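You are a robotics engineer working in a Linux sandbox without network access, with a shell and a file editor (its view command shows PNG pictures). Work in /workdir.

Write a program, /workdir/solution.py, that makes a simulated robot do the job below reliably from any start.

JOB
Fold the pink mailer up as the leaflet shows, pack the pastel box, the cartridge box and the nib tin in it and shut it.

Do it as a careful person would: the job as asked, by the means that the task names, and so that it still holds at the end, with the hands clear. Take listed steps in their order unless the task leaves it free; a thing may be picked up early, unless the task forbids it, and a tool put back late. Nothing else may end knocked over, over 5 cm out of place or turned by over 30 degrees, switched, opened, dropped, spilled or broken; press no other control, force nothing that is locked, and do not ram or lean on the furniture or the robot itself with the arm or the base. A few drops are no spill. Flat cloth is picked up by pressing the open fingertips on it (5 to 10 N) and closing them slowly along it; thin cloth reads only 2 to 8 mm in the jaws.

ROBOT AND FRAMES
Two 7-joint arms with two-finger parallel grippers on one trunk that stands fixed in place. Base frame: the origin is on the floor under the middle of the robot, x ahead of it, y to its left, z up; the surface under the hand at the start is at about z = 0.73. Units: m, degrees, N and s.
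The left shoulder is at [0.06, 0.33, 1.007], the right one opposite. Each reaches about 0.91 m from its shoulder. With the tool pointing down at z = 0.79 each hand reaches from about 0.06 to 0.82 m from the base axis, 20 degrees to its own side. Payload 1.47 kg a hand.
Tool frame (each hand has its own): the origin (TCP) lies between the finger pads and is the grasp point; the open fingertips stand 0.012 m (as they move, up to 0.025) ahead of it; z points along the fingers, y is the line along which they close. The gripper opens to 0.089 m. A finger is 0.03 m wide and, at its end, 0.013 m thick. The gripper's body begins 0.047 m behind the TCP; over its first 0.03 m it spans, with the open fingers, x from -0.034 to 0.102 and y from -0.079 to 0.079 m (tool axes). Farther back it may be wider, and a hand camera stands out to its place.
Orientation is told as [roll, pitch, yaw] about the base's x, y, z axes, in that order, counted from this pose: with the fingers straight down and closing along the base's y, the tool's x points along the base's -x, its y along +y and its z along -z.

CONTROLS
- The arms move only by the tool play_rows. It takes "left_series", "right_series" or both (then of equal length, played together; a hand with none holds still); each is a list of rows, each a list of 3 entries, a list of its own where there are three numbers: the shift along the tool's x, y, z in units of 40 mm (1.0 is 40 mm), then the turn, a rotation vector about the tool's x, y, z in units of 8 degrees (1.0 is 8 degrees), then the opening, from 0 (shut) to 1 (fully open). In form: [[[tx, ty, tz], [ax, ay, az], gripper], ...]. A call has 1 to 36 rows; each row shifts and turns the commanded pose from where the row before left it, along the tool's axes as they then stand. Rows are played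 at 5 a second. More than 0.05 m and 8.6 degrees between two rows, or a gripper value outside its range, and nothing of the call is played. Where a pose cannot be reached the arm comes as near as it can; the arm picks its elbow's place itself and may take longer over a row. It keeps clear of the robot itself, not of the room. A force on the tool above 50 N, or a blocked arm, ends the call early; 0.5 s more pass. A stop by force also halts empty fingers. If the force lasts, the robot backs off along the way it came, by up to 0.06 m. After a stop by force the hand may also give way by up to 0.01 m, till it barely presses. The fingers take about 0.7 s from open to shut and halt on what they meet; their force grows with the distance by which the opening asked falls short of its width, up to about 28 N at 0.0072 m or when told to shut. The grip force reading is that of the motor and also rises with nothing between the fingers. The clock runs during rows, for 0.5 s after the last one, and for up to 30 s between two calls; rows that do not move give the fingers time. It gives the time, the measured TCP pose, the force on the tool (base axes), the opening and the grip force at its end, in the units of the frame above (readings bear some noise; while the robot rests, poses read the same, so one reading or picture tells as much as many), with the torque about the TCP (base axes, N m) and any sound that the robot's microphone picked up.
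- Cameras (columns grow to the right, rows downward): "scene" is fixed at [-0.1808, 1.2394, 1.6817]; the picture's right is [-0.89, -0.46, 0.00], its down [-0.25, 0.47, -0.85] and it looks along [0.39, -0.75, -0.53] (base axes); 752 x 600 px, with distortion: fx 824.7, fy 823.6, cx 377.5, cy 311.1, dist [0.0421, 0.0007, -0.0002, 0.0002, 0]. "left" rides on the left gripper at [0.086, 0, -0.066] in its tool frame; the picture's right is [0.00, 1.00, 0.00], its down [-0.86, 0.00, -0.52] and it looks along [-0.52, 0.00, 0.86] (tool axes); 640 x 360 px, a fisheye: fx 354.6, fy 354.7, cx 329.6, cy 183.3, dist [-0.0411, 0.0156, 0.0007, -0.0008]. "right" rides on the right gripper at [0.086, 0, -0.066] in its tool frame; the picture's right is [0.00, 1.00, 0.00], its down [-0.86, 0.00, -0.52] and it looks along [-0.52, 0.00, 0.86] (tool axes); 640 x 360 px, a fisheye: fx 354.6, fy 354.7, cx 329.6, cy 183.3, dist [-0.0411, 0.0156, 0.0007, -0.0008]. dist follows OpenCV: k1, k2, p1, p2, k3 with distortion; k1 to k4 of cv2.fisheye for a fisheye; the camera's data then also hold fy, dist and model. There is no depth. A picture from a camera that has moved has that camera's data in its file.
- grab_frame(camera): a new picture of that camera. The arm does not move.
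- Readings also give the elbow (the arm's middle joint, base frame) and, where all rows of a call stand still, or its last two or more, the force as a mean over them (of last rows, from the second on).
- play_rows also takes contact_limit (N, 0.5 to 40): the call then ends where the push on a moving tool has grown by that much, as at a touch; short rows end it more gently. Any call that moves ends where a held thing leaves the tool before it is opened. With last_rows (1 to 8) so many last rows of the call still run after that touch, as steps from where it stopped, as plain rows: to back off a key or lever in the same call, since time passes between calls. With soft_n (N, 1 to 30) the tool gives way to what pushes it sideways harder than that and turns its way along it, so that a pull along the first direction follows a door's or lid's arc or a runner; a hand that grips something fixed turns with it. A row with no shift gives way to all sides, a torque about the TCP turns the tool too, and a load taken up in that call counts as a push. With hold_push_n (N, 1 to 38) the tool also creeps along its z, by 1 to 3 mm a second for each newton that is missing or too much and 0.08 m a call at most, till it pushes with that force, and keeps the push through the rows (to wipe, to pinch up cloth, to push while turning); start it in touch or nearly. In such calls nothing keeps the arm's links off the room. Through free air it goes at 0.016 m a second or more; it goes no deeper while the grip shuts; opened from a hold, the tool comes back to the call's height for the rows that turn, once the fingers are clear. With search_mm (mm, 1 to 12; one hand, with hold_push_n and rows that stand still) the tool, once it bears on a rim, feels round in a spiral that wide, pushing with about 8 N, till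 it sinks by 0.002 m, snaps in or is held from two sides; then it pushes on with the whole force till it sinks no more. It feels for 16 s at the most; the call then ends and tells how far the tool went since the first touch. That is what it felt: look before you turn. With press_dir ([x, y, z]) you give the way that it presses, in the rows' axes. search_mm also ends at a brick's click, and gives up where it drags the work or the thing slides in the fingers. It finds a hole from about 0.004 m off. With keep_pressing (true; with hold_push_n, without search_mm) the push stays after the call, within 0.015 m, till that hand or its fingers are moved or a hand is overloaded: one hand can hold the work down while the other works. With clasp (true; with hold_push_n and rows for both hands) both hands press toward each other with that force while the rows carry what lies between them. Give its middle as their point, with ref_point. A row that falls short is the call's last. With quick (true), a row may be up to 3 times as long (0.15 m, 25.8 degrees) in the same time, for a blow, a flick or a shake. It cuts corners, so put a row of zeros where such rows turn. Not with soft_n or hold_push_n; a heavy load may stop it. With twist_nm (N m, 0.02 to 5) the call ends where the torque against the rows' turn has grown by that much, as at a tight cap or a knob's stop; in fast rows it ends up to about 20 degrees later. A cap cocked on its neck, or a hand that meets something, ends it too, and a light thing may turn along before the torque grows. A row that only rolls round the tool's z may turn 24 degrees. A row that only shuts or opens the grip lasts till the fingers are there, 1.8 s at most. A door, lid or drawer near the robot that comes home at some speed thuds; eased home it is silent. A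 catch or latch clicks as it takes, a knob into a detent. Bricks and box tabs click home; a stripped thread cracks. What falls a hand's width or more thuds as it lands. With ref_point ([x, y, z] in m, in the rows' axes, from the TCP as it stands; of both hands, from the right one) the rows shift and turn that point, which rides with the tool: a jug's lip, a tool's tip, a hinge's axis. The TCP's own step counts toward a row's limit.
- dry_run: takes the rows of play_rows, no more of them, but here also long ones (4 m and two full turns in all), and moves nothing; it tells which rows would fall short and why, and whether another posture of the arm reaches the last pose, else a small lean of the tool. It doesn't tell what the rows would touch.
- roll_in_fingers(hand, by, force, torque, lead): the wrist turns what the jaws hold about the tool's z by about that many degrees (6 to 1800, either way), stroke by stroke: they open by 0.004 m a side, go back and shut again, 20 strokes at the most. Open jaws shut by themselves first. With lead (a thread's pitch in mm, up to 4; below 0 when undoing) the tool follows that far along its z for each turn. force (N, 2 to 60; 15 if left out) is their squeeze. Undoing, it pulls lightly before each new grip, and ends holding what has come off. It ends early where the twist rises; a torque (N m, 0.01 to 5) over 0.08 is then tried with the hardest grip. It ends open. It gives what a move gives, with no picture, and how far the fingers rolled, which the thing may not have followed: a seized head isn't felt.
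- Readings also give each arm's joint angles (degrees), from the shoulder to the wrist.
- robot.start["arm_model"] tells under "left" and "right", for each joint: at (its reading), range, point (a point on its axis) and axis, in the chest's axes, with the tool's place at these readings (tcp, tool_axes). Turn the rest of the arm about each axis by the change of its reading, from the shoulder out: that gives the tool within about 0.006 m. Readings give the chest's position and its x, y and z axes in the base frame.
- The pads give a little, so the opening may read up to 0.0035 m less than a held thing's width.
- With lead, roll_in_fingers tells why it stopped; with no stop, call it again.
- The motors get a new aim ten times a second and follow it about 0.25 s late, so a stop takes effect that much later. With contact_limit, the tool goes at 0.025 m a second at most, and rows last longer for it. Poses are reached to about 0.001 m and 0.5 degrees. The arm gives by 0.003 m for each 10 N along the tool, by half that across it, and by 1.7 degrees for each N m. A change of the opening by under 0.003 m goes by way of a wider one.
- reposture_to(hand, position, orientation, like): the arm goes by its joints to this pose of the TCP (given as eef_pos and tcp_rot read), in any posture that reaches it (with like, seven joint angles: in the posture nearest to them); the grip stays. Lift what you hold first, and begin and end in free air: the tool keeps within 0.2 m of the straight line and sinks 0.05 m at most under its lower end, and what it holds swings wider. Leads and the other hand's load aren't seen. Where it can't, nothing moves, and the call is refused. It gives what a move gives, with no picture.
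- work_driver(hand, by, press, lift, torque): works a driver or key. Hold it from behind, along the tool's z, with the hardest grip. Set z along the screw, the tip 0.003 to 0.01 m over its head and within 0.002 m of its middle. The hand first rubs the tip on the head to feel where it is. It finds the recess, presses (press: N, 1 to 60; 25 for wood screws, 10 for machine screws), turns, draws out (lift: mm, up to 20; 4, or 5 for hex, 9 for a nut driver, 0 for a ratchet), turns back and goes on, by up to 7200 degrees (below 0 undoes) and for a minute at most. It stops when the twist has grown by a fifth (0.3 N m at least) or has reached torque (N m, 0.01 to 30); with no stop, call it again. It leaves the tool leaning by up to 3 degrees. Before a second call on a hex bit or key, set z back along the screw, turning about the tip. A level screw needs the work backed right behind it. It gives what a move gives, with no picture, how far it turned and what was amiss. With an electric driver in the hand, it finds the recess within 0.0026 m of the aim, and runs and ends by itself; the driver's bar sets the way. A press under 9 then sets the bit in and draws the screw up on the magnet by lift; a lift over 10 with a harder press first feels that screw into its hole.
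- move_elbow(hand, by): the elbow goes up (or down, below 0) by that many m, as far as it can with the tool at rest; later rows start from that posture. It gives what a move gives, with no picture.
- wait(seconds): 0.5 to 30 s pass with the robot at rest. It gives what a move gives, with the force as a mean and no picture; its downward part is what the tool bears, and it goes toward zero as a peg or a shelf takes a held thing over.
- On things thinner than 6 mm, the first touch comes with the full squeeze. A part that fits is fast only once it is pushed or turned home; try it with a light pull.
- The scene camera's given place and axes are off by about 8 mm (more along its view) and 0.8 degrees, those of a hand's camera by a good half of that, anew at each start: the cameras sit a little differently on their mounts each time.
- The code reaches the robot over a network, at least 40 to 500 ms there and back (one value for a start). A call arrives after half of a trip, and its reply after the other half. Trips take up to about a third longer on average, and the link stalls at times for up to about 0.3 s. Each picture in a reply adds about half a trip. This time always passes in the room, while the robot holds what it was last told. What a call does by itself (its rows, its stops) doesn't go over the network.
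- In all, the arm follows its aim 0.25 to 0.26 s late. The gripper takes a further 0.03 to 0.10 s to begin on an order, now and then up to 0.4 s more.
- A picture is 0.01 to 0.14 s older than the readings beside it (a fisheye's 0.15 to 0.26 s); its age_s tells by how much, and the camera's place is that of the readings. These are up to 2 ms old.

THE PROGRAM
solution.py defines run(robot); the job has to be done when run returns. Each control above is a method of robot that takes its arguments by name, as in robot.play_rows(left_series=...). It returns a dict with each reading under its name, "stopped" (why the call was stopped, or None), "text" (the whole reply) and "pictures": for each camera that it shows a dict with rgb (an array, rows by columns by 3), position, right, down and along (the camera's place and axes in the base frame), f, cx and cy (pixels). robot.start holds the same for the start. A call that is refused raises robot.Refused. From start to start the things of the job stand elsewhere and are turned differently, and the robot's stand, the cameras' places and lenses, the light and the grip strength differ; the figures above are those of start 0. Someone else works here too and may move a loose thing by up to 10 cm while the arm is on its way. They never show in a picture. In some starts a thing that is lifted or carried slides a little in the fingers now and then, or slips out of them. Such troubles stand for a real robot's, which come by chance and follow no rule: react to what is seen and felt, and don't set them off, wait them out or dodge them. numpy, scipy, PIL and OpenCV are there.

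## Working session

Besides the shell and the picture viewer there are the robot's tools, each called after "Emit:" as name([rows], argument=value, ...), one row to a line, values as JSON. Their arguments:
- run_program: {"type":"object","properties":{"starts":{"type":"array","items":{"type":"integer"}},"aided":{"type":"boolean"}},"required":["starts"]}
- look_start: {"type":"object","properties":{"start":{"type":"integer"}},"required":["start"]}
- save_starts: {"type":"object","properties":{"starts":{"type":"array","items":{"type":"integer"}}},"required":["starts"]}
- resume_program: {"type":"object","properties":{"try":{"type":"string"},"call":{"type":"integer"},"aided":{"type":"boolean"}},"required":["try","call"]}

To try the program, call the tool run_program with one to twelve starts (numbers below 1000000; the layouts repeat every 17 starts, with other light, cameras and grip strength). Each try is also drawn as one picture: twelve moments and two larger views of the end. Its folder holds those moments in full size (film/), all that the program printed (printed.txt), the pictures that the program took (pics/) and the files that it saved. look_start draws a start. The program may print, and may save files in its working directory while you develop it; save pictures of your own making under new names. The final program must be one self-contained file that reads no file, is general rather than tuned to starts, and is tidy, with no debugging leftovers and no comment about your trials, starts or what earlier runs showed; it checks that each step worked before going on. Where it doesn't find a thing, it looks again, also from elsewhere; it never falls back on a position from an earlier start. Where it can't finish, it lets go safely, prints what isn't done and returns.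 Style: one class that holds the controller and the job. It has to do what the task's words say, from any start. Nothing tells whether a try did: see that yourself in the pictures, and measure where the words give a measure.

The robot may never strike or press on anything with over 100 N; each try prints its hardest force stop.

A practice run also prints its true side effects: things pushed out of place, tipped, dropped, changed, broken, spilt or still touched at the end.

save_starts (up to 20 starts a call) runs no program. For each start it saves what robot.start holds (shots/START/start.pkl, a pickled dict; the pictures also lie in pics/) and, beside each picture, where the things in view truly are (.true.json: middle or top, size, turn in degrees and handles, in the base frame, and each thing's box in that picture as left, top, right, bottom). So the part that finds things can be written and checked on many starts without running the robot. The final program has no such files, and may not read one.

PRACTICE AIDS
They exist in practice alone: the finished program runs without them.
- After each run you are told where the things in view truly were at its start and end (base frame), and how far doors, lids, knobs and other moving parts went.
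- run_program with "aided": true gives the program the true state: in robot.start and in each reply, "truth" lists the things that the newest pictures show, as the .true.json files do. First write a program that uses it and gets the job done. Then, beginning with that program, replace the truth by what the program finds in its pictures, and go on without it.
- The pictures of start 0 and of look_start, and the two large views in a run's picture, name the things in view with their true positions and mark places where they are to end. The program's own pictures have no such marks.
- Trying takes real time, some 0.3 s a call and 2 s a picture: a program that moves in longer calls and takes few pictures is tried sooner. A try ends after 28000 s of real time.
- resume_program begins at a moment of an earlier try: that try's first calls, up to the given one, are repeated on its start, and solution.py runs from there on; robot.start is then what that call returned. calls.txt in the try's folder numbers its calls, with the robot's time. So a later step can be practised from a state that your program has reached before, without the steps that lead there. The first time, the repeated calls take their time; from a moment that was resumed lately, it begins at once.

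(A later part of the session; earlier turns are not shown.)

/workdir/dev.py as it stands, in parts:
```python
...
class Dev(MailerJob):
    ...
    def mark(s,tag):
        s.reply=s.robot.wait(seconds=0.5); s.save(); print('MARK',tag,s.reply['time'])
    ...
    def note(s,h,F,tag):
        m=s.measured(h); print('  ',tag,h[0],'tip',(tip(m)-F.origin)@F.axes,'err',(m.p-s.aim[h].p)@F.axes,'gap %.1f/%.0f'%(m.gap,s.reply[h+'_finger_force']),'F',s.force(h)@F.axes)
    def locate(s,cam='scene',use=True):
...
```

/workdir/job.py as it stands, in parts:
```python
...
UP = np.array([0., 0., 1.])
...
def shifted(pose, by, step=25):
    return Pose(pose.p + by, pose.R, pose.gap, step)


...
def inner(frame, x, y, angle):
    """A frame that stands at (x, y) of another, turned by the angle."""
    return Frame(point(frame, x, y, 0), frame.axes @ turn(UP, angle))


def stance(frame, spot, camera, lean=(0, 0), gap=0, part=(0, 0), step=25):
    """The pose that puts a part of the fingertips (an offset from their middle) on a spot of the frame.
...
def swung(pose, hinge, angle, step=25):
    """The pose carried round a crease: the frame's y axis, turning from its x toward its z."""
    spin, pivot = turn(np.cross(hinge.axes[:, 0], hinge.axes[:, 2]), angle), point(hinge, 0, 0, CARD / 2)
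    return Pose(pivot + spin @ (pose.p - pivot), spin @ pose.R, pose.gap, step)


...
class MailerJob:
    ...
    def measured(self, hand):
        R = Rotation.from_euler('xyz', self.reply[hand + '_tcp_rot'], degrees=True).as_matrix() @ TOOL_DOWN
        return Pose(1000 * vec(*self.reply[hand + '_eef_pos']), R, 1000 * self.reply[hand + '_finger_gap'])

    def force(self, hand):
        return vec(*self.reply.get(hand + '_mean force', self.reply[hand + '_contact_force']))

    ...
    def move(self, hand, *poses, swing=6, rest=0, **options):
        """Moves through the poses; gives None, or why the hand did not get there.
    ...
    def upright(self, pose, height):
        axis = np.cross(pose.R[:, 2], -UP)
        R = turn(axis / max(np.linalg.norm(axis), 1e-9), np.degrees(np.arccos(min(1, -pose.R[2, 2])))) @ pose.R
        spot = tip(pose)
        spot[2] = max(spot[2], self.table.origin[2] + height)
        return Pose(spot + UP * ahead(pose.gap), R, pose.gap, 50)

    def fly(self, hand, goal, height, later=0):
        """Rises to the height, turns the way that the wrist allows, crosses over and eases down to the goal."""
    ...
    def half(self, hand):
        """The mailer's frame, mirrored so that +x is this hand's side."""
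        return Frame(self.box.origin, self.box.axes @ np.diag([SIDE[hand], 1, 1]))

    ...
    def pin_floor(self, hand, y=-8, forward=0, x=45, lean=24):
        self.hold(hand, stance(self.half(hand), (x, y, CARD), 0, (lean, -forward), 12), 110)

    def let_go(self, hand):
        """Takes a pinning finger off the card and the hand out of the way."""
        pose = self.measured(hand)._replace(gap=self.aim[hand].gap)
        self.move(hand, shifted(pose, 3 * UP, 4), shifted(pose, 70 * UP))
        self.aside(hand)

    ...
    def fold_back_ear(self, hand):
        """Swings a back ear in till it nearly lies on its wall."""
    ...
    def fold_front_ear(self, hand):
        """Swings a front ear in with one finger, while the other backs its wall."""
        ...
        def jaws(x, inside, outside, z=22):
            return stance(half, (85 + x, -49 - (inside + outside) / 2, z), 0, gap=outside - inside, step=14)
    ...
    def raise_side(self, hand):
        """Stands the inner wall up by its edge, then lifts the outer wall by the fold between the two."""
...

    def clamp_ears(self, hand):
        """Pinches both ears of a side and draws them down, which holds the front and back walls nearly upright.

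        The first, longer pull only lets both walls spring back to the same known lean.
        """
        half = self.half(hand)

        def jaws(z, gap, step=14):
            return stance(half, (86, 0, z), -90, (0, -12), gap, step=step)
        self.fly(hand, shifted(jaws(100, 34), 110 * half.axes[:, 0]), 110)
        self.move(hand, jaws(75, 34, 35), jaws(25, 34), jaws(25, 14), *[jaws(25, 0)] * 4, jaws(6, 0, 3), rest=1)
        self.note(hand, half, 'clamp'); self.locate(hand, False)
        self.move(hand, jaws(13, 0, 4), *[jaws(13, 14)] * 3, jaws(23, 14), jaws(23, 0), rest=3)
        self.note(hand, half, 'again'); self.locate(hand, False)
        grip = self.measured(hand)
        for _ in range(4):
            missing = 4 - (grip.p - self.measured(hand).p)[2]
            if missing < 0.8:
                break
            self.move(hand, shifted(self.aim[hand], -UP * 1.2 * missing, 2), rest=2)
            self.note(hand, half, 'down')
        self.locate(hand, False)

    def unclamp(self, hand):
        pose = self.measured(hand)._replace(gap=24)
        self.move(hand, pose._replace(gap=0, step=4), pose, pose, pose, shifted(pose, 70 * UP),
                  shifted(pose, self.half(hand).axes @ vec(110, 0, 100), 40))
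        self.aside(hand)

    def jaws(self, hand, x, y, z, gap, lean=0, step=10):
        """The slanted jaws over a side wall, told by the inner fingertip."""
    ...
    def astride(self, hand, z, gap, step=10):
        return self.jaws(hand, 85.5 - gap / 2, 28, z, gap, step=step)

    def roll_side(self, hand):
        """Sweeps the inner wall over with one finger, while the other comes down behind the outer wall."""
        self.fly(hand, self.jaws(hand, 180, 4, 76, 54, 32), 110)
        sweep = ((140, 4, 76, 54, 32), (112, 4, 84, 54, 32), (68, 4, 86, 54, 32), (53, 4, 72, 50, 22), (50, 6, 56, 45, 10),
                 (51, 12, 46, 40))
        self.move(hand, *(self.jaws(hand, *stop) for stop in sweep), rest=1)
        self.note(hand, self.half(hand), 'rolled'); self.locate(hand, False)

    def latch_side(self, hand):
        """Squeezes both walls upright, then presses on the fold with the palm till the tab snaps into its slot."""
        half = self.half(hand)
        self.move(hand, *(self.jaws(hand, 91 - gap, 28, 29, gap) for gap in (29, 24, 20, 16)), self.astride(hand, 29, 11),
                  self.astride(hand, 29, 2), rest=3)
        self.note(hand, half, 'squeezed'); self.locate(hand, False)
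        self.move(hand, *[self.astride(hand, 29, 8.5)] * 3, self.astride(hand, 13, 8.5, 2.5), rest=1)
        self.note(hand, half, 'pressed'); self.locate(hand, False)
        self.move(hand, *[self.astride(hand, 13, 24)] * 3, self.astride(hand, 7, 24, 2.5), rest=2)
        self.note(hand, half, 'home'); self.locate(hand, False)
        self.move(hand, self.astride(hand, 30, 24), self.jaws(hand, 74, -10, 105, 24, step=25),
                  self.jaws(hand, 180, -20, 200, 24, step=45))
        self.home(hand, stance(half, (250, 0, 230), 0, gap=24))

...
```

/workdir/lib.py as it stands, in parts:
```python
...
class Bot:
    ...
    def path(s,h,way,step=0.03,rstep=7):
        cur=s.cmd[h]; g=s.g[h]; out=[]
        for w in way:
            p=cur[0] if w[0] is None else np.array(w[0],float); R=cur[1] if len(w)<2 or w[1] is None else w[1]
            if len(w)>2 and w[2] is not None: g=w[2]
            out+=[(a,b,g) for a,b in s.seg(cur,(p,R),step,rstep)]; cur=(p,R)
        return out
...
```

Emit:
resume_program(try="075_start0", call=114, aided=true)

```text
start 0: the program ran to its end; ended at 407 s after 59 calls; force stops 0; side effects: none; picture: runs/087_start0/film.png
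truly, at the start (base frame, m): pink mailer middle [0.336, -0.126, 0.731], turned -103.0 degrees; pastel box middle [0.499, 0.161, 0.739], turned -111.0 degrees; pink mailer inside top [0.34, -0.126, 0.733], turned -103.0 degrees; cartridge box middle [0.599, 0.105, 0.738], turned -114.0 degrees; nib tin middle [0.302, 0.188, 0.738], turned -58.0 degrees; pink mailer tuck flap middle [0.553, -0.175, 0.731], turned to -0.0 degrees (shut 90.0, open 0.0); pink mailer lid middle [0.484, -0.159, 0.731], turned to -0.0 degrees (shut 90.0, open 0.0); pink mailer right lid wing middle [0.463, -0.254, 0.731], turned to 0.0 degrees (shut 90.0, open 0.0); pink mailer left lid wing middle [0.506, -0.065, 0.731], turned to 0.0 degrees (shut 90.0, open 0.0); pink mailer back wall middle [0.411, -0.143, 0.731], turned to -0.0 degrees (shut 90.0, open 0.0); mailer leaflet middle [0.752, -0.064, 0.863], turned -92.0 degrees; pink mailer right back ear middle [0.386, -0.246, 0.731], turned to 0.0 degrees (shut 90.0, open 0.0); pink mailer left back ear middle [0.433, -0.039, 0.731], turned to 0.0 degrees (shut 90.0, open 0.0); teal art marker cap middle [0.42, 0.289, 0.74], turned 82.0 degrees; yellow art marker cap middle [0.328, 0.286, 0.74], turned 102.0 degrees; pink mailer right outer wall middle [0.31, -0.239, 0.731], turned to -0.0 degrees (shut 90.0, open 0.0)
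truly, at the end (base frame, m): pink mailer middle [0.493, -0.024, 0.731], turned -93.0 degrees; pastel box middle [0.521, 0.301, 0.739], turned -90.0 degrees; pink mailer inside top [0.497, -0.025, 0.733], turned -93.0 degrees; cartridge box middle [0.59, 0.299, 0.738], turned -90.0 degrees; nib tin middle [0.561, 0.201, 0.738], turned -89.0 degrees; pink mailer right lid wing middle [0.552, -0.124, 0.833], turned to 0.3 degrees (shut 90.0, open 0.0); pink mailer right inner wall middle [0.484, -0.201, 0.733], turned to 0.1 degrees (shut 90.0, open 0.0); pink mailer right wall top middle [0.485, -0.171, 0.732], turned to 0.2 degrees (shut 90.0, open 0.0); pink mailer left lid wing middle [0.563, 0.069, 0.833], turned to 0.2 degrees (shut 90.0, open 0.0); pink mailer right back ear middle [0.521, -0.113, 0.76], turned to 83.4 degrees (shut 90.0, open 0.0); pink mailer right front ear middle [0.457, -0.107, 0.76], turned to 90.2 degrees (shut 90.0, open 0.0); pink mailer right outer wall middle [0.487, -0.14, 0.732], turned to 0.7 degrees (shut 90.0, open 0.0); pink mailer left wall top middle [0.5, 0.099, 0.778], turned to 41.3 degrees (shut 90.0, open 0.0); pink mailer left inner wall middle [0.498, 0.072, 0.786], turned to 75.9 degrees (shut 90.0, open 0.0); pink mailer tuck flap middle [0.568, -0.028, 0.903], turned to 0.1 degrees (shut 90.0, open 0.0); album spacer middle [0.414, -0.445, 0.747], turned -90.0 degrees
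truly, parts that move: pink mailer tuck flap turns from 90 (shut) to 0 (open) degrees: -0 at the start, -0 to 0.1 on the way, 0.1 at the end; pink mailer lid turns from 90 (shut) to 0 (open) degrees: -0 at the start, -0.1 to 0.1 on the way, -0.1 at the end; pink mailer right lid wing turns from 90 (shut) to 0 (open) degrees: 0 at the start, 0 to 0.3 on the way, 0.3 at the end; pink mailer left lid wing turns from 90 (shut) to 0 (open) degrees: 0 at the start, 0 to 0.3 on the way, 0.2 at the end; pink mailer back wall turns from 90 (shut) to 0 (open) degrees: -0 at the start, -0 to 86.6 on the way, 81.4 at the end; pink mailer right back ear turns from 90 (shut) to 0 (open) degrees: 0 at the start, 0 to 91.8 on the way, 83.4 at the end; pink mailer left back ear turns from 90 (shut) to 0 (open) degrees: 0 at the start, -9 to 142.2 on the way, 89.4 at the end; pink mailer right outer wall turns from 90 (shut) to 0 (open) degrees: -0 at the start, -0 to 0.7 on the way, 0.7 at the end
  -26.4] -91.9 tilt 0 t=303 bw=75 fw=84 lbe=75 lfe=171 rbe=83 rfe=93
   at [489.7 -25.8] -92.9 tilt 0 t=306 bw=75 fw=82 lbe=75 lfe=93 rbe=83 rfe=93
   preload l tip [  0.4   2.8 -23. ] err [6.6 2.4 1. ] gap 0.1/22 F [8.8 0.8 1.9]
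   stood l tip [77.4 -1.   1.4] err [ 3.3 -0.9 -0.1] gap 0.1/21 F [ 4.5 -1.9  0.3]
   at [490.  -26.4] -93.1 tilt 0 t=325 bw=75 fw=82 lbe=75 lfe=93 liw=75 low=5 lwt=11 rbe=83 rfe=93
   bitten l tip [77.4 -1.1  1.7] err [ 5.7 -1.   0.2] gap 0.1/22 F [ 9.1 -0.4  1.7]
   up l tip [23.  -1.8 44. ] err [ 0.8 -1.8 -0.9] gap 0.1/22 F [ 1.1 -0.6 -0.3]
   at [490.  -26.4] -93.1 tilt 0 t=331 bw=74 fw=82 lbe=87 lfe=93 liw=40 low=83 lwt=3 rbe=83 rfe=93
   at [489.9 -26.5] -93.1 tilt 0 t=335 bw=74 fw=82 lfe=93 liw=40 rbe=83 rfe=93
MARK raised 336.5
   rolled l tip [69.6 11.6 47.1] err [-1.4 -0.4  1.1] gap 40.6/1 F [-0.  -1.9  1.1]
   at [490.  -26.2] -93.1 tilt 0 t=346 bw=73 fw=81 lbe=90 lfe=93 liw=117 low=90 lwt=9 rbe=83 rfe=93
   at [490. -27.] -93.2 tilt 0 t=351 bw=73 fw=81 lbe=89 lfe=93 liw=119 low=88 lwt=8 rfe=93
   clamp r tip [84.2  3.1 14.3] err [-1.8  2.8  8.5] gap 3.1/25 F [ 2.6 -3.2 18.1]
   at [490.  -26.9] -93.2 tilt 0 t=362 fw=92 lbe=89 lfe=93 liw=120 low=89 lwt=7 rbe=91 rfe=91 (bw~83)
   again r tip [84.9  1.2 21.6] err [-1.1  1.  -1.2] gap 3.1/25 F [ 0.2 -0.   0.1]
   at [490.3 -27. ] -93.4 tilt 0 t=366 lbe=89 lfe=93 liw=120 low=89 lwt=7 rbe=90 rfe=90 (bw~81)
   down r tip [84.2  1.2 21.4] err [-1.8  1.1  3.4] gap 3.1/26 F [ 1.  -4.   8.1]
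   down r tip [83.   1.8 21.1] err [-3.   1.5  7.7] gap 3.1/26 F [ 2.5 -6.2 16.7]
   down r tip [83.5  2.4 17.5] err [-2.5  1.9  8.2] gap 3.1/25 F [ 2.2 -4.3 17.2]
   at [490.7 -26.3] -92.9 tilt 0 t=372 lbe=89 lfe=93 liw=119 low=90 lwt=7 rbe=91 rfe=91 (bw~85)
   at [490.7 -26.3] -92.9 tilt 0 t=372 lbe=89 lfe=93 liw=119 low=90 lwt=7 rbe=91 rfe=91 (bw~85)
MARK clamped 374.7
   squeezed l tip [85.1 28.2 29.6] err [-0.4 -0.1  0.9] gap 10.5/28 F [-2.2 -0.4  2.8]
   at [493. -26.] -93.9 tilt 0 t=379 lbe=90 lfe=90 liw=124 low=91 lwt=54 rbe=91 rfe=90 (bw~86)
   pressed l tip [86.2 28.8 22.3] err [0.5 0.9 9.5] gap 9.5/4 F [ 0.3 -4.4 18.8]
   at [493. -26.] -93.9 tilt 0 t=382 lbe=90 lfe=90 liw=114 low=90 lwt=66 rbe=90 rfe=90 (bw~86)
   home l tip [85.6 28.  19.7] err [ 0.3  0.4 13.1] gap 24.6/1 F [ 1.6 -4.1 26.5]
   at [492.7 -25.7] -93.7 tilt 0 t=386 lbe=89 lfe=90 liw=93 low=89 lwt=77 rbe=90 rfe=90 (bw~86)
   at [492.9 -24.1] -93.0 tilt 0 t=405 liw=76 lwt=41 rbe=83 rfe=90 (bw~81)
MARK left done 406.8
```

```bash
cd /workdir && grep wait runs/087_start0/calls.txt; cat > solution.py <<'E'
import sys; sys.path.insert(0,'/workdir')
from dev import *
def run(robot):
    s=Dev(robot); hand='left'; half=s.half(hand)
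    def show(tag):
        s.note(hand,half,tag); s.locate(hand,False)
    s.move(hand, *(s.jaws(hand, 91 - gap, 28, 29, gap) for gap in (29, 24, 20, 16)), s.astride(hand, 29, 11), s.astride(hand, 29, 2), rest=3)
    s.move(hand, *[s.astride(hand, 29, 8.5)] * 3, s.astride(hand, 13, 8.5, 2.5), rest=1); show('z13')
    for x,z in ((-1,10),(-2,7),(-2,4),(-2,2)):
        s.move(hand, s.jaws(hand, 85.5-4.25+x, 28, z, 8.5, step=2), rest=2); show('z%d'%z)
    s.locate('right',False); s.locate('scene',False)
E
```

```text
33 90.3 s wait
58 147.6 s wait
87 214.4 s wait
114 273.7 s wait
144 336.5 s wait
161 374.7 s wait
173 406.8 s wait
```

Emit:
resume_program(try="087_start0", call=161, aided=true)

```text
start 0: the program ran to its end; ended at 391 s after 13 calls; force stops 0; side effects: post box right front ear is still touched; post box right back ear is still touched; post box left side is still touched; post box left roll is still touched; post box left inner is still touched; picture: runs/088_start0/film.png
truly, at the start (base frame, m): pink mailer middle [0.336, -0.126, 0.731], turned -103.0 degrees; pastel box middle [0.499, 0.161, 0.739], turned -111.0 degrees; pink mailer inside top [0.34, -0.126, 0.733], turned -103.0 degrees; cartridge box middle [0.599, 0.105, 0.738], turned -114.0 degrees; nib tin middle [0.302, 0.188, 0.738], turned -58.0 degrees; pink mailer tuck flap middle [0.553, -0.175, 0.731], turned to -0.0 degrees (shut 90.0, open 0.0); pink mailer lid middle [0.484, -0.159, 0.731], turned to -0.0 degrees (shut 90.0, open 0.0); pink mailer right lid wing middle [0.463, -0.254, 0.731], turned to 0.0 degrees (shut 90.0, open 0.0); pink mailer left lid wing middle [0.506, -0.065, 0.731], turned to 0.0 degrees (shut 90.0, open 0.0); pink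 mailer back wall middle [0.411, -0.143, 0.731], turned to -0.0 degrees (shut 90.0, open 0.0); mailer leaflet middle [0.752, -0.064, 0.863], turned -92.0 degrees; pink mailer right back ear middle [0.386, -0.246, 0.731], turned to 0.0 degrees (shut 90.0, open 0.0); pink mailer left back ear middle [0.433, -0.039, 0.731], turned to 0.0 degrees (shut 90.0, open 0.0); teal art marker cap middle [0.42, 0.289, 0.74], turned 82.0 degrees; yellow art marker cap middle [0.328, 0.286, 0.74], turned 102.0 degrees; pink mailer right outer wall middle [0.31, -0.239, 0.731], turned to -0.0 degrees (shut 90.0, open 0.0)
truly, at the end (base frame, m): pink mailer middle [0.494, -0.026, 0.731], turned -94.0 degrees; pastel box middle [0.521, 0.301, 0.739], turned -90.0 degrees; pink mailer inside top [0.498, -0.027, 0.733], turned -94.0 degrees; cartridge box middle [0.59, 0.299, 0.738], turned -90.0 degrees; nib tin middle [0.561, 0.201, 0.738], turned -89.0 degrees; pink mailer left inner wall middle [0.5, 0.055, 0.762], turned to 112.4 degrees (shut 90.0, open 0.0); pink mailer left outer wall middle [0.501, 0.062, 0.759], turned to 90.1 degrees (shut 90.0, open 0.0); pink mailer left wall top middle [0.5, 0.058, 0.788], turned to 67.5 degrees (shut 90.0, open 0.0); pink mailer left back ear middle [0.533, 0.056, 0.761], turned to 89.6 degrees (shut 90.0, open 0.0); pink mailer right front ear middle [0.46, -0.109, 0.758], turned to 90.5 degrees (shut 90.0, open 0.0); pink mailer right back ear middle [0.521, -0.113, 0.761], turned to 90.9 degrees (shut 90.0, open 0.0); pink mailer right outer wall middle [0.486, -0.142, 0.732], turned to 0.1 degrees (shut 90.0, open 0.0); pink mailer right wall top middle [0.484, -0.173, 0.732], turned to 0.2 degrees (shut 90.0, open 0.0); pink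 mailer left lid wing middle [0.569, 0.065, 0.832], turned to 0.3 degrees (shut 90.0, open 0.0); pink mailer right lid wing middle [0.554, -0.128, 0.833], turned to 0.3 degrees (shut 90.0, open 0.0); pink mailer front wall middle [0.445, -0.023, 0.759], turned to 88.6 degrees (shut 90.0, open 0.0)
truly, parts that move: pink mailer tuck flap turns from 90 (shut) to 0 (open) degrees: -0 at the start, -0 to 0.1 on the way, 0.1 at the end; pink mailer lid turns from 90 (shut) to 0 (open) degrees: -0 at the start, -0 to 0.1 on the way, 0 at the end; pink mailer right lid wing turns from 90 (shut) to 0 (open) degrees: 0 at the start, 0 to 0.3 on the way, 0.3 at the end; pink mailer left lid wing turns from 90 (shut) to 0 (open) degrees: 0 at the start, 0 to 0.3 on the way, 0.3 at the end; pink mailer back wall turns from 90 (shut) to 0 (open) degrees: -0 at the start, -0 to 72.9 on the way, 72.5 at the end; pink mailer right back ear turns from 90 (shut) to 0 (open) degrees: 0 at the start, 0 to 102.6 on the way, 90.9 at the end; pink mailer left back ear turns from 90 (shut) to 0 (open) degrees: 0 at the start, -9 to 142.4 on the way, 89.6 at the end; pink mailer right outer wall turns from 90 (shut) to 0 (open) degrees: -0 at the start, -0 to 0.2 on the way, 0.1 at the end
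restored 0.9
   z13 l tip [85.6 29.3 23.8] err [ 0.1  1.2 10.8] gap 9.6/11 F [ 0.4 -4.5 21.8]
   at [494. -26.] -93.9 tilt 0 t=381 lbe=90 lfe=90 liw=119 low=90 lwt=60 rbe=91 rfe=91 (bw~79)
   z10 l tip [85.5 29.2 23. ] err [ 1.   1.1 13. ] gap 9.6/11 F [ 1.7 -6.7 26.9]
   at [494. -26.] -93.9 tilt 0 t=383 lbe=90 lfe=90 liw=118 low=90 lwt=61 rbe=91 rfe=91 (bw~79)
   z7 l tip [85.5 29.3 22.4] err [ 2.   1.3 15.5] gap 9.6/12 F [ 2.4 -6.2 31.1]
   at [494. -26.] -93.9 tilt 0 t=385 lbe=90 lfe=90 liw=117 low=90 lwt=63 rbe=91 rfe=91 (bw~79)
   z4 l tip [85.7 29.7 22.1] err [ 2.1  1.8 18.3] gap 9.6/12 F [ 2.3 -6.8 34.8]
   at [494. -26.] -93.9 tilt 0 t=387 lbe=90 lfe=90 liw=116 low=90 lwt=64 rbe=91 rfe=91 (bw~79)
   z2 l tip [85.7 29.8 21.5] err [ 2.1  2.  19.8] gap 9.6/12 F [ 3.1 -7.5 38.8]
   at [494.3 -26. ] -94.2 tilt 0 t=389 lbe=90 lfe=90 liw=114 low=90 lwt=66 rbe=91 rfe=90 (bw~79)
   at [494.3 -26. ] -94.2 tilt 0 t=389 lbe=90 lfe=90 liw=113 low=90 lwt=67 rbe=91 rfe=90 (bw~79)
   at [494.2 -26.1] -94.1 tilt 0 t=389 fw=88 lbe=90 liw=113 low=90 lwt=67 rbe=91 rfe=90 (bw~79)
```

```bash
cd /workdir && python - <<'E'
s=open('job.py').read()
a=s.index('    def clamp_ears'); b=s.index('    def unclamp')
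s=s[:a]+'''    def clamp_ears(self, hand):
        """Pinches both ears of a side, which holds the box with its front and back walls nearly upright.

        Each wall is first swung square by its ear and let go, so that both spring back to the same lean.
        """
        half = self.half(hand)

        def jaws(y, z, gap, step=14):
            return stance(half, (86, y, z), -90, (0, -12), gap, step=step)
        self.fly(hand, shifted(jaws(20, 100, 34), 110 * half.axes[:, 0]), 110)
        self.move(hand, jaws(16, 75, 34, 35), jaws(16, 40, 34))
        for wall, swing in ((1, 18), (-1, 10)):
            crease = inner(half, 86, 49 * wall, 90 * wall)
            start, end = (swung(jaws(20 * wall, 22, 0), crease, angle) for angle in (-swing, 0))
            self.move(hand, start._replace(gap=22), start._replace(gap=12), *[start] * 3, end, end, *[end._replace(gap=16)] * 3)
            self.note(hand, half, 'swung'); self.locate(hand, False)
        self.move(hand, jaws(0, 23, 16), jaws(0, 23, 0), rest=3)
        self.note(hand, half, 'both'); self.locate(hand, False)
        grip = self.measured(hand)
        self.move(hand, shifted(self.aim[hand], -8 * UP, 2), rest=2)
        for _ in range(4):
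            self.note(hand, half, 'down')
            missing = 4.5 - (grip.p - self.measured(hand).p)[2]
            if missing < 0.8:
                break
            self.move(hand, shifted(self.aim[hand], -UP * min(3, missing), 2), rest=2)
        self.move(hand, shifted(self.measured(hand)._replace(gap=0), -3 * UP, 3), rest=1)
        self.note(hand, half, 'held'); self.locate(hand, False)

'''+s[b:]
s=s.replace('''        self.move(hand, *[self.astride(hand, 29, 8.5)] * 3, self.astride(hand, 13, 8.5, 2.5), rest=1)
        self.note(hand, half, 'pressed'); self.locate(hand, False)
        self.move(hand, *[self.astride(hand, 13, 24)] * 3, self.astride(hand, 7, 24, 2.5), rest=2)
        self.note(hand, half, 'home'); self.locate(hand, False)
        self.move(hand, self.astride(hand, 30, 24),''','''        self.move(hand, *[self.astride(hand, 29, 8.5)] * 3)
        for z in (13, 10, 7, 4, 2):
            self.move(hand, self.jaws(hand, 80, 28, z, 8.5, step=2.5), rest=1)
            self.note(hand, half, 'pressed'); self.locate(hand, False)
            if 'click' in self.reply['text'] or self.force(hand)[2] > 36:
                break
        self.move(hand, self.astride(hand, 22, 24), self.astride(hand, 30, 24),''')
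open('job.py','w').write(s)
E
cat > solution.py <<'E'
import sys; sys.path.insert(0,'/workdir')
from dev import *
def run(robot):
    s=Dev(robot); h='left'; s.locate('left')
    s.pin_floor('left'); s.locate('right'); s.clamp_ears('right'); s.let_go('left'); s.locate('left'); s.mark('clamped')
    s.fold_back_ear(h); s.locate(h); s.fold_front_ear(h); s.locate(h)
    s.raise_side(h); s.locate(h); s.mark('raised')
    s.roll_side(h);  s.latch_side(h); s.unclamp('right'); s.locate('left'); s.mark('left done')
    if s.truth.get('left wall top',{'now':0})['now']<75: return
    s.pin_floor('left',x=28,lean=20); h='right'; s.locate(h)
    s.raise_side(h); s.roll_side(h); s.latch_side(h); s.let_go('left'); s.locate('left'); s.locate('right'); s.mark('sides done')
E
```

```text
(no output)
```

Emit:
resume_program(try="075_start0", call=114, aided=true)

```text
start 0: the program ran to its end; ended at 412 s after 74 calls; force stops 1, the hardest at 50 N; side effects: none; picture: runs/089_start0/film.png
truly, at the start (base frame, m): pink mailer middle [0.336, -0.126, 0.731], turned -103.0 degrees; pastel box middle [0.499, 0.161, 0.739], turned -111.0 degrees; pink mailer inside top [0.34, -0.126, 0.733], turned -103.0 degrees; cartridge box middle [0.599, 0.105, 0.738], turned -114.0 degrees; nib tin middle [0.302, 0.188, 0.738], turned -58.0 degrees; pink mailer tuck flap middle [0.553, -0.175, 0.731], turned to -0.0 degrees (shut 90.0, open 0.0); pink mailer lid middle [0.484, -0.159, 0.731], turned to -0.0 degrees (shut 90.0, open 0.0); pink mailer right lid wing middle [0.463, -0.254, 0.731], turned to 0.0 degrees (shut 90.0, open 0.0); pink mailer left lid wing middle [0.506, -0.065, 0.731], turned to 0.0 degrees (shut 90.0, open 0.0); pink mailer back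 wall middle [0.411, -0.143, 0.731], turned to -0.0 degrees (shut 90.0, open 0.0); mailer leaflet middle [0.752, -0.064, 0.863], turned -92.0 degrees; pink mailer right back ear middle [0.386, -0.246, 0.731], turned to 0.0 degrees (shut 90.0, open 0.0); pink mailer left back ear middle [0.433, -0.039, 0.731], turned to 0.0 degrees (shut 90.0, open 0.0); teal art marker cap middle [0.42, 0.289, 0.74], turned 82.0 degrees; yellow art marker cap middle [0.328, 0.286, 0.74], turned 102.0 degrees; pink mailer right outer wall middle [0.31, -0.239, 0.731], turned to -0.0 degrees (shut 90.0, open 0.0)
truly, at the end (base frame, m): pink mailer middle [0.493, -0.192, 0.731], turned -108.0 degrees; pastel box middle [0.521, 0.301, 0.739], turned -90.0 degrees; pink mailer inside top [0.496, -0.193, 0.733], turned -108.0 degrees; cartridge box middle [0.59, 0.299, 0.738], turned -90.0 degrees; nib tin middle [0.564, 0.201, 0.738], turned -84.0 degrees; pink mailer left front ear middle [0.473, -0.074, 0.757], turned to 0.4 degrees (shut 90.0, open 0.0); pink mailer left inner wall middle [0.539, -0.046, 0.762], turned to 41.9 degrees (shut 90.0, open 0.0); pink mailer left outer wall middle [0.528, -0.081, 0.731], turned to -0.0 degrees (shut 90.0, open 0.0); pink mailer front wall middle [0.441, -0.175, 0.758], turned to 78.8 degrees (shut 90.0, open 0.0); pink mailer left back ear middle [0.561, -0.11, 0.761], turned to 49.3 degrees (shut 90.0, open 0.0); pink mailer left wall top middle [0.537, -0.052, 0.734], turned to 39.4 degrees (shut 90.0, open 0.0); pink mailer left lid wing middle [0.588, -0.122, 0.832], turned to 21.4 degrees (shut 90.0, open 0.0); pink mailer back wall middle [0.547, -0.209, 0.758], turned to 74.1 degrees (shut 90.0, open 0.0); pink mailer lid middle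 [0.566, -0.215, 0.83], turned to 0.2 degrees (shut 90.0, open 0.0); pink mailer right front ear middle [0.436, -0.262, 0.761], turned to 92.9 degrees (shut 90.0, open 0.0); pink mailer right back ear middle [0.5, -0.286, 0.762], turned to 83.1 degrees (shut 90.0, open 0.0)
truly, parts that move: pink mailer tuck flap turns from 90 (shut) to 0 (open) degrees: -0 at the start, -0 to 0.1 on the way, 0.1 at the end; pink mailer lid turns from 90 (shut) to 0 (open) degrees: -0 at the start, -0 to 1.3 on the way, 0.2 at the end; pink mailer right lid wing turns from 90 (shut) to 0 (open) degrees: 0 at the start, 0 to 0.3 on the way, 0.3 at the end; pink mailer left lid wing turns from 90 (shut) to 0 (open) degrees: 0 at the start, 0 to 46.4 on the way, 21.4 at the end; pink mailer back wall turns from 90 (shut) to 0 (open) degrees: -0 at the start, -0 to 84.6 on the way, 74.1 at the end; pink mailer right back ear turns from 90 (shut) to 0 (open) degrees: 0 at the start, 0 to 123.7 on the way, 83.1 at the end; pink mailer left back ear turns from 90 (shut) to 0 (open) degrees: 0 at the start, -9 to 95.1 on the way, 49.3 at the end; pink mailer right outer wall turns from 90 (shut) to 0 (open) degrees: -0 at the start, -0 to 0.9 on the way, 0.6 at the end
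 bw=82 fw=87 lfe=2 rbe=124 rfe=113
   at [514. -52.] -113.2 tilt 2 t=344 bw=81 fw=87 lfe=2 rbe=122 rfe=114
   preload l tip [ -3.3   1.7 -22.9] err [7.4 1.5 2.3] gap 0.0/22 F [ 8.3 -0.2  3.5]
   stood l tip [75.5 -1.1  0.4] err [ 1.4 -1.1  0.2] gap 0.0/21 F [ 3.6  0.6 -0.1]
   at [515.7 -56.2] -114.7 tilt 2 t=366 bw=78 fw=87 lbe=50 lfe=2 liw=75 low=3 lwt=12 rbe=122 rfe=117
   bitten l tip [72.7 -0.6  0.8] err [ 4.6 -0.6  0.6] gap 0.0/22 F [ 6.   0.5 -0.2]
  ! left 375.4 stopped in row 15 (right hand): the held thing left the tool; the commanded pose is now the measured one
   up l tip [21.3 -0.4 45.1] err [-0.6 -0.5  0.2] gap 0.0/20 F [0.5 0.1 0.6]
   at [ 504.3 -123.4] -107.5 tilt 0 t=378 bw=75 fw=82 lbe=49 liw=42 llw=21 lwt=40 rbe=83 rfe=93
   at [ 504.4 -123. ] -107.4 tilt 0 t=381 bw=75 fw=82 lbe=49 llw=21 lwt=40 rbe=83 rfe=93
MARK raised 382.5
   rolled l tip [81.1 15.7 59.4] err [12.3  4.2 13.8] gap 40.0/0 F [22.5 -1.7 18.4]
   at [ 498.3 -179.1] -104.2 tilt 0 t=391 bw=74 fw=79 lbe=49 liw=42 llw=21 lwt=40 rbe=83 rfe=93
   squeezed l tip [78.8 29.1 59.9] err [-4.1  0.9 30.8] gap 4.9/26 F [27.3 -9.6 27.9]
   at [ 494.  -191.4] -107.6 tilt 0 t=395 bw=74 fw=79 lbe=49 liw=46 llw=21 lwt=46 rbe=83 rfe=93
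   pressed l tip [80.2 26.  40.3] err [-1.6 -2.1 27.1] gap 8.2/0 F [26.5 -4.7 17.4]
   at [ 493.3 -191.2] -107.4 tilt 0 t=400 bw=74 fw=79 lbe=49 liw=44 llw=21 lwt=42 rbe=83 rfe=93
   pressed l tip [81.1 26.3 35. ] err [-0.8 -1.8 24.8] gap 8.2/0 F [26.6 -4.  14.4]
   at [ 493.  -190.8] -107.6 tilt 0 t=402 bw=74 fw=79 lbe=49 liw=43 llw=21 lwt=41 rbe=83 rfe=93
   pressed l tip [80.3 28.7 36.3] err [-1.6  0.3 28.8] gap 8.2/0 F [27.7 -4.4 14.9]
   at [ 493.  -191.6] -107.7 tilt 0 t=404 bw=74 fw=79 lbe=49 liw=43 llw=21 lwt=41 rbe=83 rfe=93
   pressed l tip [80.  27.9 29.3] err [-1.9 -0.4 25. ] gap 8.2/0 F [28.3 -2.7 12.7]
   at [ 492.6 -192.1] -107.8 tilt 0 t=406 bw=74 fw=79 lbe=49 liw=42 llw=21 lwt=40 rbe=83 rfe=93
   pressed l tip [80.3 27.6 23.8] err [-1.6 -0.6 21.5] gap 8.2/0 F [27.2 -2.5 10. ]
   at [ 492.6 -192.1] -107.8 tilt 0 t=408 bw=74 fw=79 lbe=49 liw=42 llw=21 lwt=40 rbe=83 rfe=93
  ! left 410.8 left hand out of reach, approached as far as the arm can: row 8 (row 8: the arm would meet the other arm; short by 0.012 m and 0.0 degrees) stopped in row 8 (right hand):
   at [ 492.5 -191.8] -107.5 tilt 0 t=411 bw=74 fw=79 lbe=49 liw=42 llw=21 lwt=39 rbe=83 rfe=93
   at [ 492.5 -191.8] -107.5 tilt 0 t=411 bw=74 fw=79 lbe=49 liw=42 llw=21 lwt=39 rbe=83 rfe=93
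```

```bash
cd /workdir && cat runs/089_start0/printed.txt | head -50
```

```text
restored 1.3
   at [483. -24.] -89.0 tilt 0 t=274 lbe=-9 lfe=-8 rbe=83 rfe=93 (bw~68)
   at [483.9 -24.8] -88.9 tilt 0 t=283 bw=69 fw=80 lbe=-9 lfe=-8 rbe=83 rfe=93
   swung r tip [86.4 21.3 22.5] err [0.4 1.  1.2] gap 16.0/0 F [-0.4  0.1 -0.5]
   at [485.  -25.4] -88.7 tilt 0 t=295 bw=82 fw=80 lbe=-9 lfe=-8 rbe=83 rfe=93
   swung r tip [ 86.3 -20.1  21.3] err [ 0.1 -0.3  0. ] gap 16.0/0 F [ 0.1 -0.5  0.5]
   at [486.8 -25. ] -87.7 tilt 0 t=300 bw=81 fw=81 lbe=-9 lfe=-8 rbe=83 rfe=88
   both r tip [86.5  0.5 23.9] err [0.4 0.4 1.1] gap 3.2/26 F [0.2 0.5 1.8]
   at [486.8 -25. ] -87.8 tilt 0 t=303 bw=81 fw=81 lbe=-9 lfe=-8 rbe=88 rfe=88
   down r tip [84.8  0.9 23.3] err [-1.2  0.7  8.5] gap 3.2/26 F [ 3.3 -7.1 20.4]
   down r tip [84.8  1.4 22.1] err [-1.2  1.2 10.3] gap 3.2/26 F [ 3.7 -8.4 23.5]
   down r tip [85.1  2.1 21.3] err [-0.8  1.8 12.2] gap 3.2/25 F [ 3.3 -6.5 23.5]
   down r tip [85.   2.3 20.9] err [-0.9  2.  13.7] gap 3.2/25 F [ 3.1 -6.9 25.1]
   held r tip [85.3  2.3 20.3] err [0.5 0.1 3. ] gap 3.2/25 F [ 1.1 -0.3  5. ]
   at [487.  -24.6] -87.2 tilt 0 t=314 bw=84 fw=85 lbe=-9 lfe=-8 rbe=89 rfe=90
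   at [487.2 -24. ] -87.5 tilt 0 t=320 bw=84 fw=85 rbe=89 rfe=89
MARK clamped 321.8
   ear l tip [73.2 34.6 18.8] err [4.3 0.4 3.7] gap 0.1/22 F [ 7.9 -1.6  6.9]
   at [506.3 -39.3] -101.3 tilt 0 t=330 fw=82 lbe=95 lfe=-15 llw=46 rbe=106 rfe=100 (bw~93)
   at [497.5 -35. ] -95.6 tilt 0 t=333 bw=85 fw=77 lfe=-9 rbe=105 rfe=102
   ear l tip [ 60.9 -45.6  22.1] err [-0.1 -1.1  0.1] gap 11.1/0 F [ 0.1  0.  -0.1]
   at [513.  -50.5] -112.0 tilt 2 t=341 bw=82 fw=87 lfe=2 rbe=124 rfe=113
   at [514. -52.] -113.2 tilt 2 t=344 bw=81 fw=87 lfe=2 rbe=122 rfe=114
   preload l tip [ -3.3   1.7 -22.9] err [7.4 1.5 2.3] gap 0.0/22 F [ 8.3 -0.2  3.5]
   stood l tip [75.5 -1.1  0.4] err [ 1.4 -1.1  0.2] gap 0.0/21 F [ 3.6  0.6 -0.1]
   at [515.7 -56.2] -114.7 tilt 2 t=366 bw=78 fw=87 lbe=50 lfe=2 liw=75 low=3 lwt=12 rbe=122 rfe=117
   bitten l tip [72.7 -0.6  0.8] err [ 4.6 -0.6  0.6] gap 0.0/22 F [ 6.   0.5 -0.2]
  ! left 375.4 stopped in row 15 (right hand): the held thing left the tool; the commanded pose is now the measured one
   up l tip [21.3 -0.4 45.1] err [-0.6 -0.5  0.2] gap 0.0/20 F [0.5 0.1 0.6]
   at [ 504.3 -123.4] -107.5 tilt 0 t=378 bw=75 fw=82 lbe=49 liw=42 llw=21 lwt=40 rbe=83 rfe=93
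   at [ 504.4 -123. ] -107.4 tilt 0 t=381 bw=75 fw=82 lbe=49 llw=21 lwt=40 rbe=83 rfe=93
MARK raised 382.5
   rolled l tip [81.1 15.7 59.4] err [12.3  4.2 13.8] gap 40.0/0 F [22.5 -1.7 18.4]
   at [ 498.3 -179.1] -104.2 tilt 0 t=391 bw=74 fw=79 lbe=49 liw=42 llw=21 lwt=40 rbe=83 rfe=93
   squeezed l tip [78.8 29.1 59.9] err [-4.1  0.9 30.8] gap 4.9/26 F [27.3 -9.6 27.9]
   at [ 494.  -191.4] -107.6 tilt 0 t=395 bw=74 fw=79 lbe=49 liw=46 llw=21 lwt=46 rbe=83 rfe=93
   pressed l tip [80.2 26.  40.3] err [-1.6 -2.1 27.1] gap 8.2/0 F [26.5 -4.7 17.4]
   at [ 493.3 -191.2] -107.4 tilt 0 t=400 bw=74 fw=79 lbe=49 liw=44 llw=21 lwt=42 rbe=83 rfe=93
   pressed l tip [81.1 26.3 35. ] err [-0.8 -1.8 24.8] gap 8.2/0 F [26.6 -4.  14.4]
   at [ 493.  -190.8] -107.6 tilt 0 t=402 bw=74 fw=79 lbe=49 liw=43 llw=21 lwt=41 rbe=83 rfe=93
   pressed l tip [80.3 28.7 36.3] err [-1.6  0.3 28.8] gap 8.2/0 F [27.7 -4.4 14.9]
   at [ 493.  -191.6] -107.7 tilt 0 t=404 bw=74 fw=79 lbe=49 liw=43 llw=21 lwt=41 rbe=83 rfe=93
   pressed l tip [80.  27.9 29.3] err [-1.9 -0.4 25. ] gap 8.2/0 F [28.3 -2.7 12.7]
   at [ 492.6 -192.1] -107.8 tilt 0 t=406 bw=74 fw=79 lbe=49 liw=42 llw=21 lwt=40 rbe=83 rfe=93
   pressed l tip [80.3 27.6 23.8] err [-1.6 -0.6 21.5] gap 8.2/0 F [27.2 -2.5 10. ]
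   at [ 492.6 -192.1] -107.8 tilt 0 t=408 bw=74 fw=79 lbe=49 liw=42 llw=21 lwt=40 rbe=83 rfe=93
  ! left 410.8 left hand out of reach, approached as far as the arm can: row 8 (row 8: the arm would meet the other arm; short by 0.012 m and 0.0 degrees) stopped in row 8 (right hand):
   at [ 492.5 -191.8] -107.5 tilt 0 t=411 bw=74 fw=79 lbe=49 liw=42 llw=21 lwt=39 rbe=83 rfe=93
   at [ 492.5 -191.8] -107.5 tilt 0 t=411 bw=74 fw=79 lbe=49 liw=42 llw=21 lwt=39 rbe=83 rfe=93
```

```bash
cd /workdir && grep -A1 -h "deep" runs/05[2-9]*/printed.txt runs/06*/printed.txt runs/07*/printed.txt | cut -c1-150 | head -60; cat runs/056_start0/solution.py
```

```text
   deep r tip [-80.2  -1.5  31.6] err [ 1.4 -1.4  4.6] gap 89.3/1 F [3.5 2.5 8.4]
   deep r tip [-85.7  -2.   23.1] err [ 0.7 -1.9  7.1] gap 89.3/1 F [ 4.7  2.  11.1]
   at [322.2 -20.4] -88.3 tilt 0 t=125 fw=88 lfe=-23 rfe=-23
--
   deep r tip [-10.8   0.2  36.5] err [10.5  0.  12.1] gap 0.0/22 F [ 5.6 -7.5 20.5]
   deep r tip [-10.8   0.2  36.5] err [10.5  0.  12.1] gap 0.0/22 F [ 5.6 -7.5 20.5]
   at [299.3 -15.8] -96.3 tilt 0 t=192 bw=35 lfe=-23 llw=-8 l=142 rbe=27 rlw=-9
--
   deep r tip [-81.9  -1.6  32.2] err [-0.2 -1.5  5.4] gap 89.0/0 F [4.6 0.4 9.1]
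   deep r tip [-84.3  -1.7  26.8] err [ 0.2 -1.6  6.5] gap 89.0/1 F [ 5.   1.9 11. ]
   at [309.8 -31. ] -87.8 tilt 0 t=127 fw=84 lfe=-11 rfe=-11
--
   deep r tip [-21.4   0.9  26. ] err [0.3 0.8 1.6] gap 0.1/22 F [-0.1 -0.1  0.1]
   deep r tip [-26.8  -0.1  14.9] err [-0.3 -0.2  1.6] gap 0.1/23 F [0.  0.1 0.1]
   at [307.9 -31. ] -88.7 tilt 0 t=202 bw=21 fw=78 lfe=-11 rbe=18 rfe=-10
--
   deep r tip [-82.1   0.1  31. ] err [-0.5  0.2  4.2] gap 88.9/0 F [ 4.8 -0.2  9.7]
   deep r tip [-84.2  -0.2  26.6] err [ 0.1 -0.2  6.1] gap 88.9/0 F [ 4.5  3.6 11.2]
  ! left 125.6 left hand out of reach, approached as far as the arm can: row 2 (row 2: the arm would meet the other arm; short by 0.008 m and 5.0 degr
--
   deep r tip [-80.9  -1.5  31.4] err [ 0.8 -1.5  4.4] gap 89.4/1 F [3.6 2.3 9. ]
   deep r tip [-82.8  -1.8  27.3] err [ 0.9 -1.7  5.2] gap 89.4/1 F [ 4.8  0.6 11.3]
   at [310.4 -23. ] -89.0 tilt 0 t=131 lfe=-8 rfe=-8
--
   deep r tip [-84.6  -1.5  22.7] err [ 1.8 -1.4  6.6] gap 89.7/2 F [ 9.8  3.1 18.9]
   at [310.8 -23.4] -89.1 tilt 0 t=116 fw=154 lfe=-52 rfe=-52
--
   deep r tip [-15.7 -13.9  24.3] err [2.  0.3 6. ] gap 11.4/28 F [5.7 1.9 6.4]
   at [383.6 -24. ] -89.4 tilt 0 t=198 lbe=-15 rbe=-31 rfe=-21 (bw~144)
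import sys; sys.path.insert(0,'/workdir')
from dev import *
def run(robot):
    s=Dev(robot); h='right'; s.locate()
    s.pin_floor('left',25,-5); s.locate()
    g=s.pinch_ear(h)
    if s.measured(h).gap<1.5: return
    s.let_go('left'); s.hold('left',stance(s.half('left'),(172,0,CARD),0,(12,0)),110)
    s.crank_back(h,g); s.let_go('left'); s.locate()
    s.mark('walls')
    s.pin_floor('left'); s.locate()
    s.fold_ear(h,1,86); s.locate(h,False)
    s.fold_ear(h,-1,84); s.aside(h); s.locate(h)
    s.let_go('left'); s.locate()
    s.mark('right ears')
```

```bash
cd /workdir && sed -i 's/self.move(hand, shifted(self.measured(hand)._replace(gap=0), -3 \* UP, 3), rest=1)/self.move(hand, shifted(self.measured(hand)._replace(gap=0), -4 * UP, 3), rest=1)/' job.py && cat > solution.py <<'E'
import sys; sys.path.insert(0,'/workdir')
from dev import *
def run(robot):
    s=Dev(robot); h='left'; s.locate(h,False)
    s.roll_side(h); s.let_go('right'); s.locate('right'); s.clamp_ears('right'); s.locate(h,False); s.mark('clamped'); s.latch_side(h); s.unclamp('right'); s.locate('left'); s.mark('left done')
    if s.truth.get('left wall top',{'now':0})['now']<75: return
    s.pin_floor('left',x=28,lean=20); h='right'; s.locate(h)
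    s.raise_side(h); s.roll_side(h); s.latch_side(h); s.let_go('left'); s.locate('left'); s.locate('right'); s.mark('sides done')
E
```

```text
(no output)
```

Emit:
resume_program(try="087_start0", call=144, aided=true)

```text
start 0: the program ran to its end; ended at 366 s after 14 calls; force stops 0; side effects: post box left side is still touched; post box left inner is still touched; picture: runs/090_start0/film.png
truly, at the start (base frame, m): pink mailer middle [0.336, -0.126, 0.731], turned -103.0 degrees; pastel box middle [0.499, 0.161, 0.739], turned -111.0 degrees; pink mailer inside top [0.34, -0.126, 0.733], turned -103.0 degrees; cartridge box middle [0.599, 0.105, 0.738], turned -114.0 degrees; nib tin middle [0.302, 0.188, 0.738], turned -58.0 degrees; pink mailer tuck flap middle [0.553, -0.175, 0.731], turned to -0.0 degrees (shut 90.0, open 0.0); pink mailer lid middle [0.484, -0.159, 0.731], turned to -0.0 degrees (shut 90.0, open 0.0); pink mailer right lid wing middle [0.463, -0.254, 0.731], turned to 0.0 degrees (shut 90.0, open 0.0); pink mailer left lid wing middle [0.506, -0.065, 0.731], turned to 0.0 degrees (shut 90.0, open 0.0); pink mailer back wall middle [0.411, -0.143, 0.731], turned to -0.0 degrees (shut 90.0, open 0.0); mailer leaflet middle [0.752, -0.064, 0.863], turned -92.0 degrees; pink mailer right back ear middle [0.386, -0.246, 0.731], turned to 0.0 degrees (shut 90.0, open 0.0); pink mailer left back ear middle [0.433, -0.039, 0.731], turned to 0.0 degrees (shut 90.0, open 0.0); teal art marker cap middle [0.42, 0.289, 0.74], turned 82.0 degrees; yellow art marker cap middle [0.328, 0.286, 0.74], turned 102.0 degrees; pink mailer right outer wall middle [0.31, -0.239, 0.731], turned to -0.0 degrees (shut 90.0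, open 0.0)
truly, at the end (base frame, m): pink mailer middle [0.49, -0.029, 0.731], turned -94.0 degrees; pastel box middle [0.521, 0.301, 0.739], turned -90.0 degrees; pink mailer inside top [0.494, -0.029, 0.733], turned -94.0 degrees; cartridge box middle [0.59, 0.299, 0.738], turned -90.0 degrees; nib tin middle [0.561, 0.201, 0.738], turned -89.0 degrees; pink mailer left inner wall middle [0.494, 0.04, 0.778], turned to 121.7 degrees (shut 90.0, open 0.0); pink mailer left wall top middle [0.495, 0.062, 0.79], turned to 7.1 degrees (shut 90.0, open 0.0); pink mailer right front ear middle [0.452, -0.111, 0.76], turned to 93.0 degrees (shut 90.0, open 0.0); pink mailer left outer wall middle [0.495, 0.061, 0.759], turned to 86.6 degrees (shut 90.0, open 0.0); pink mailer right back ear middle [0.515, -0.118, 0.76], turned to 83.4 degrees (shut 90.0, open 0.0); pink mailer left front ear middle [0.463, 0.057, 0.76], turned to 91.6 degrees (shut 90.0, open 0.0); pink mailer left back ear middle [0.525, 0.054, 0.76], turned to 88.8 degrees (shut 90.0, open 0.0); pink mailer right outer wall middle [0.482, -0.145, 0.732], turned to 0.1 degrees (shut 90.0, open 0.0); pink mailer left lid wing middle [0.555, 0.064, 0.834], turned to 0.3 degrees (shut 90.0, open 0.0); pink mailer right wall top middle [0.48, -0.176, 0.732], turned to 0.2 degrees (shut 90.0, open 0.0); pink mailer right lid wing middle [0.543, -0.129, 0.834], turned to 0.3 degrees (shut 90.0, open 0.0)
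truly, parts that move: pink mailer tuck flap turns from 90 (shut) to 0 (open) degrees: -0 at the start, -0 to 0.1 on the way, 0.1 at the end; pink mailer lid turns from 90 (shut) to 0 (open) degrees: -0 at the start, -0 to 0.1 on the way, 0 at the end; pink mailer right lid wing turns from 90 (shut) to 0 (open) degrees: 0 at the start, 0 to 0.3 on the way, 0.3 at the end; pink mailer left lid wing turns from 90 (shut) to 0 (open) degrees: 0 at the start, 0 to 0.3 on the way, 0.3 at the end; pink mailer back wall turns from 90 (shut) to 0 (open) degrees: -0 at the start, -0 to 72.9 on the way, 72.5 at the end; pink mailer right back ear turns from 90 (shut) to 0 (open) degrees: 0 at the start, 0 to 83.4 on the way, 83.4 at the end; pink mailer left back ear turns from 90 (shut) to 0 (open) degrees: 0 at the start, -9 to 142.4 on the way, 88.8 at the end; pink mailer right outer wall turns from 90 (shut) to 0 (open) degrees: -0 at the start, -0 to 0.2 on the way, 0.1 at the end
restored 0.6
   at [489.9 -26.8] -93.1 tilt 0 t=336 bw=73 fw=82 lfe=92 liw=40 rbe=83 rfe=93
   rolled l tip [69.8 12.5 47.8] err [-1.2  0.4  1.8] gap 40.3/0 F [-0.2 -0.4  1.5]
   at [490.  -26.8] -93.1 tilt 0 t=346 bw=72 fw=82 lbe=89 lfe=92 liw=117 low=90 lwt=9 rbe=83 rfe=93
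   at [489.9 -28. ] -93.6 tilt 0 t=351 bw=72 fw=82 lbe=89 lfe=92 liw=120 low=88 lwt=8 rfe=93
   swung r tip [85.5 20.8 21.1] err [-0.6  0.5 -0.2] gap 16.1/0 F [-0.3 -0.1 -0.3]
   at [489.3 -29. ] -93.7 tilt 0 t=363 lbe=89 lfe=92 liw=121 low=87 lwt=7 rbe=83 rfe=93 (bw~84)
  ! right 365.1 right hand out of reach, approached as far as the arm can: row 2 (row 2: the arm would meet the other arm; short by 0.024 m and 5.0 degrees)
   at [489.7 -29. ] -93.7 tilt 0 t=365 lbe=89 lfe=92 liw=122 low=87 lwt=7 rbe=83 rfe=93 (bw~84)
   at [489.7 -29. ] -93.7 tilt 0 t=365 lbe=89 lfe=92 liw=122 low=87 lwt=7 rbe=83 rfe=93 (bw~84)
```

```bash
cd /workdir && cat runs/090_start0/printed.txt | head -36
```

```text
restored 0.6
   at [489.9 -26.8] -93.1 tilt 0 t=336 bw=73 fw=82 lfe=92 liw=40 rbe=83 rfe=93
   rolled l tip [69.8 12.5 47.8] err [-1.2  0.4  1.8] gap 40.3/0 F [-0.2 -0.4  1.5]
   at [490.  -26.8] -93.1 tilt 0 t=346 bw=72 fw=82 lbe=89 lfe=92 liw=117 low=90 lwt=9 rbe=83 rfe=93
   at [489.9 -28. ] -93.6 tilt 0 t=351 bw=72 fw=82 lbe=89 lfe=92 liw=120 low=88 lwt=8 rfe=93
   swung r tip [85.5 20.8 21.1] err [-0.6  0.5 -0.2] gap 16.1/0 F [-0.3 -0.1 -0.3]
   at [489.3 -29. ] -93.7 tilt 0 t=363 lbe=89 lfe=92 liw=121 low=87 lwt=7 rbe=83 rfe=93 (bw~84)
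  ! right 365.1 right hand out of reach, approached as far as the arm can: row 2 (row 2: the arm would meet the other arm; short by 0.024 m and 5.0 degrees)
   at [489.7 -29. ] -93.7 tilt 0 t=365 lbe=89 lfe=92 liw=122 low=87 lwt=7 rbe=83 rfe=93 (bw~84)
   at [489.7 -29. ] -93.7 tilt 0 t=365 lbe=89 lfe=92 liw=122 low=87 lwt=7 rbe=83 rfe=93 (bw~84)
```

```bash
cd /workdir && python - <<'E'
s=open('job.py').read()
s=s.replace("return stance(half, (86, y, z), -90, (0, -12), gap, step=step)","return stance(half, (86, y, z), -90, (0, -6 - 0.3 * y), gap, step=step)")
open('job.py','w').write(s)
E
```

```text
(no output)
```

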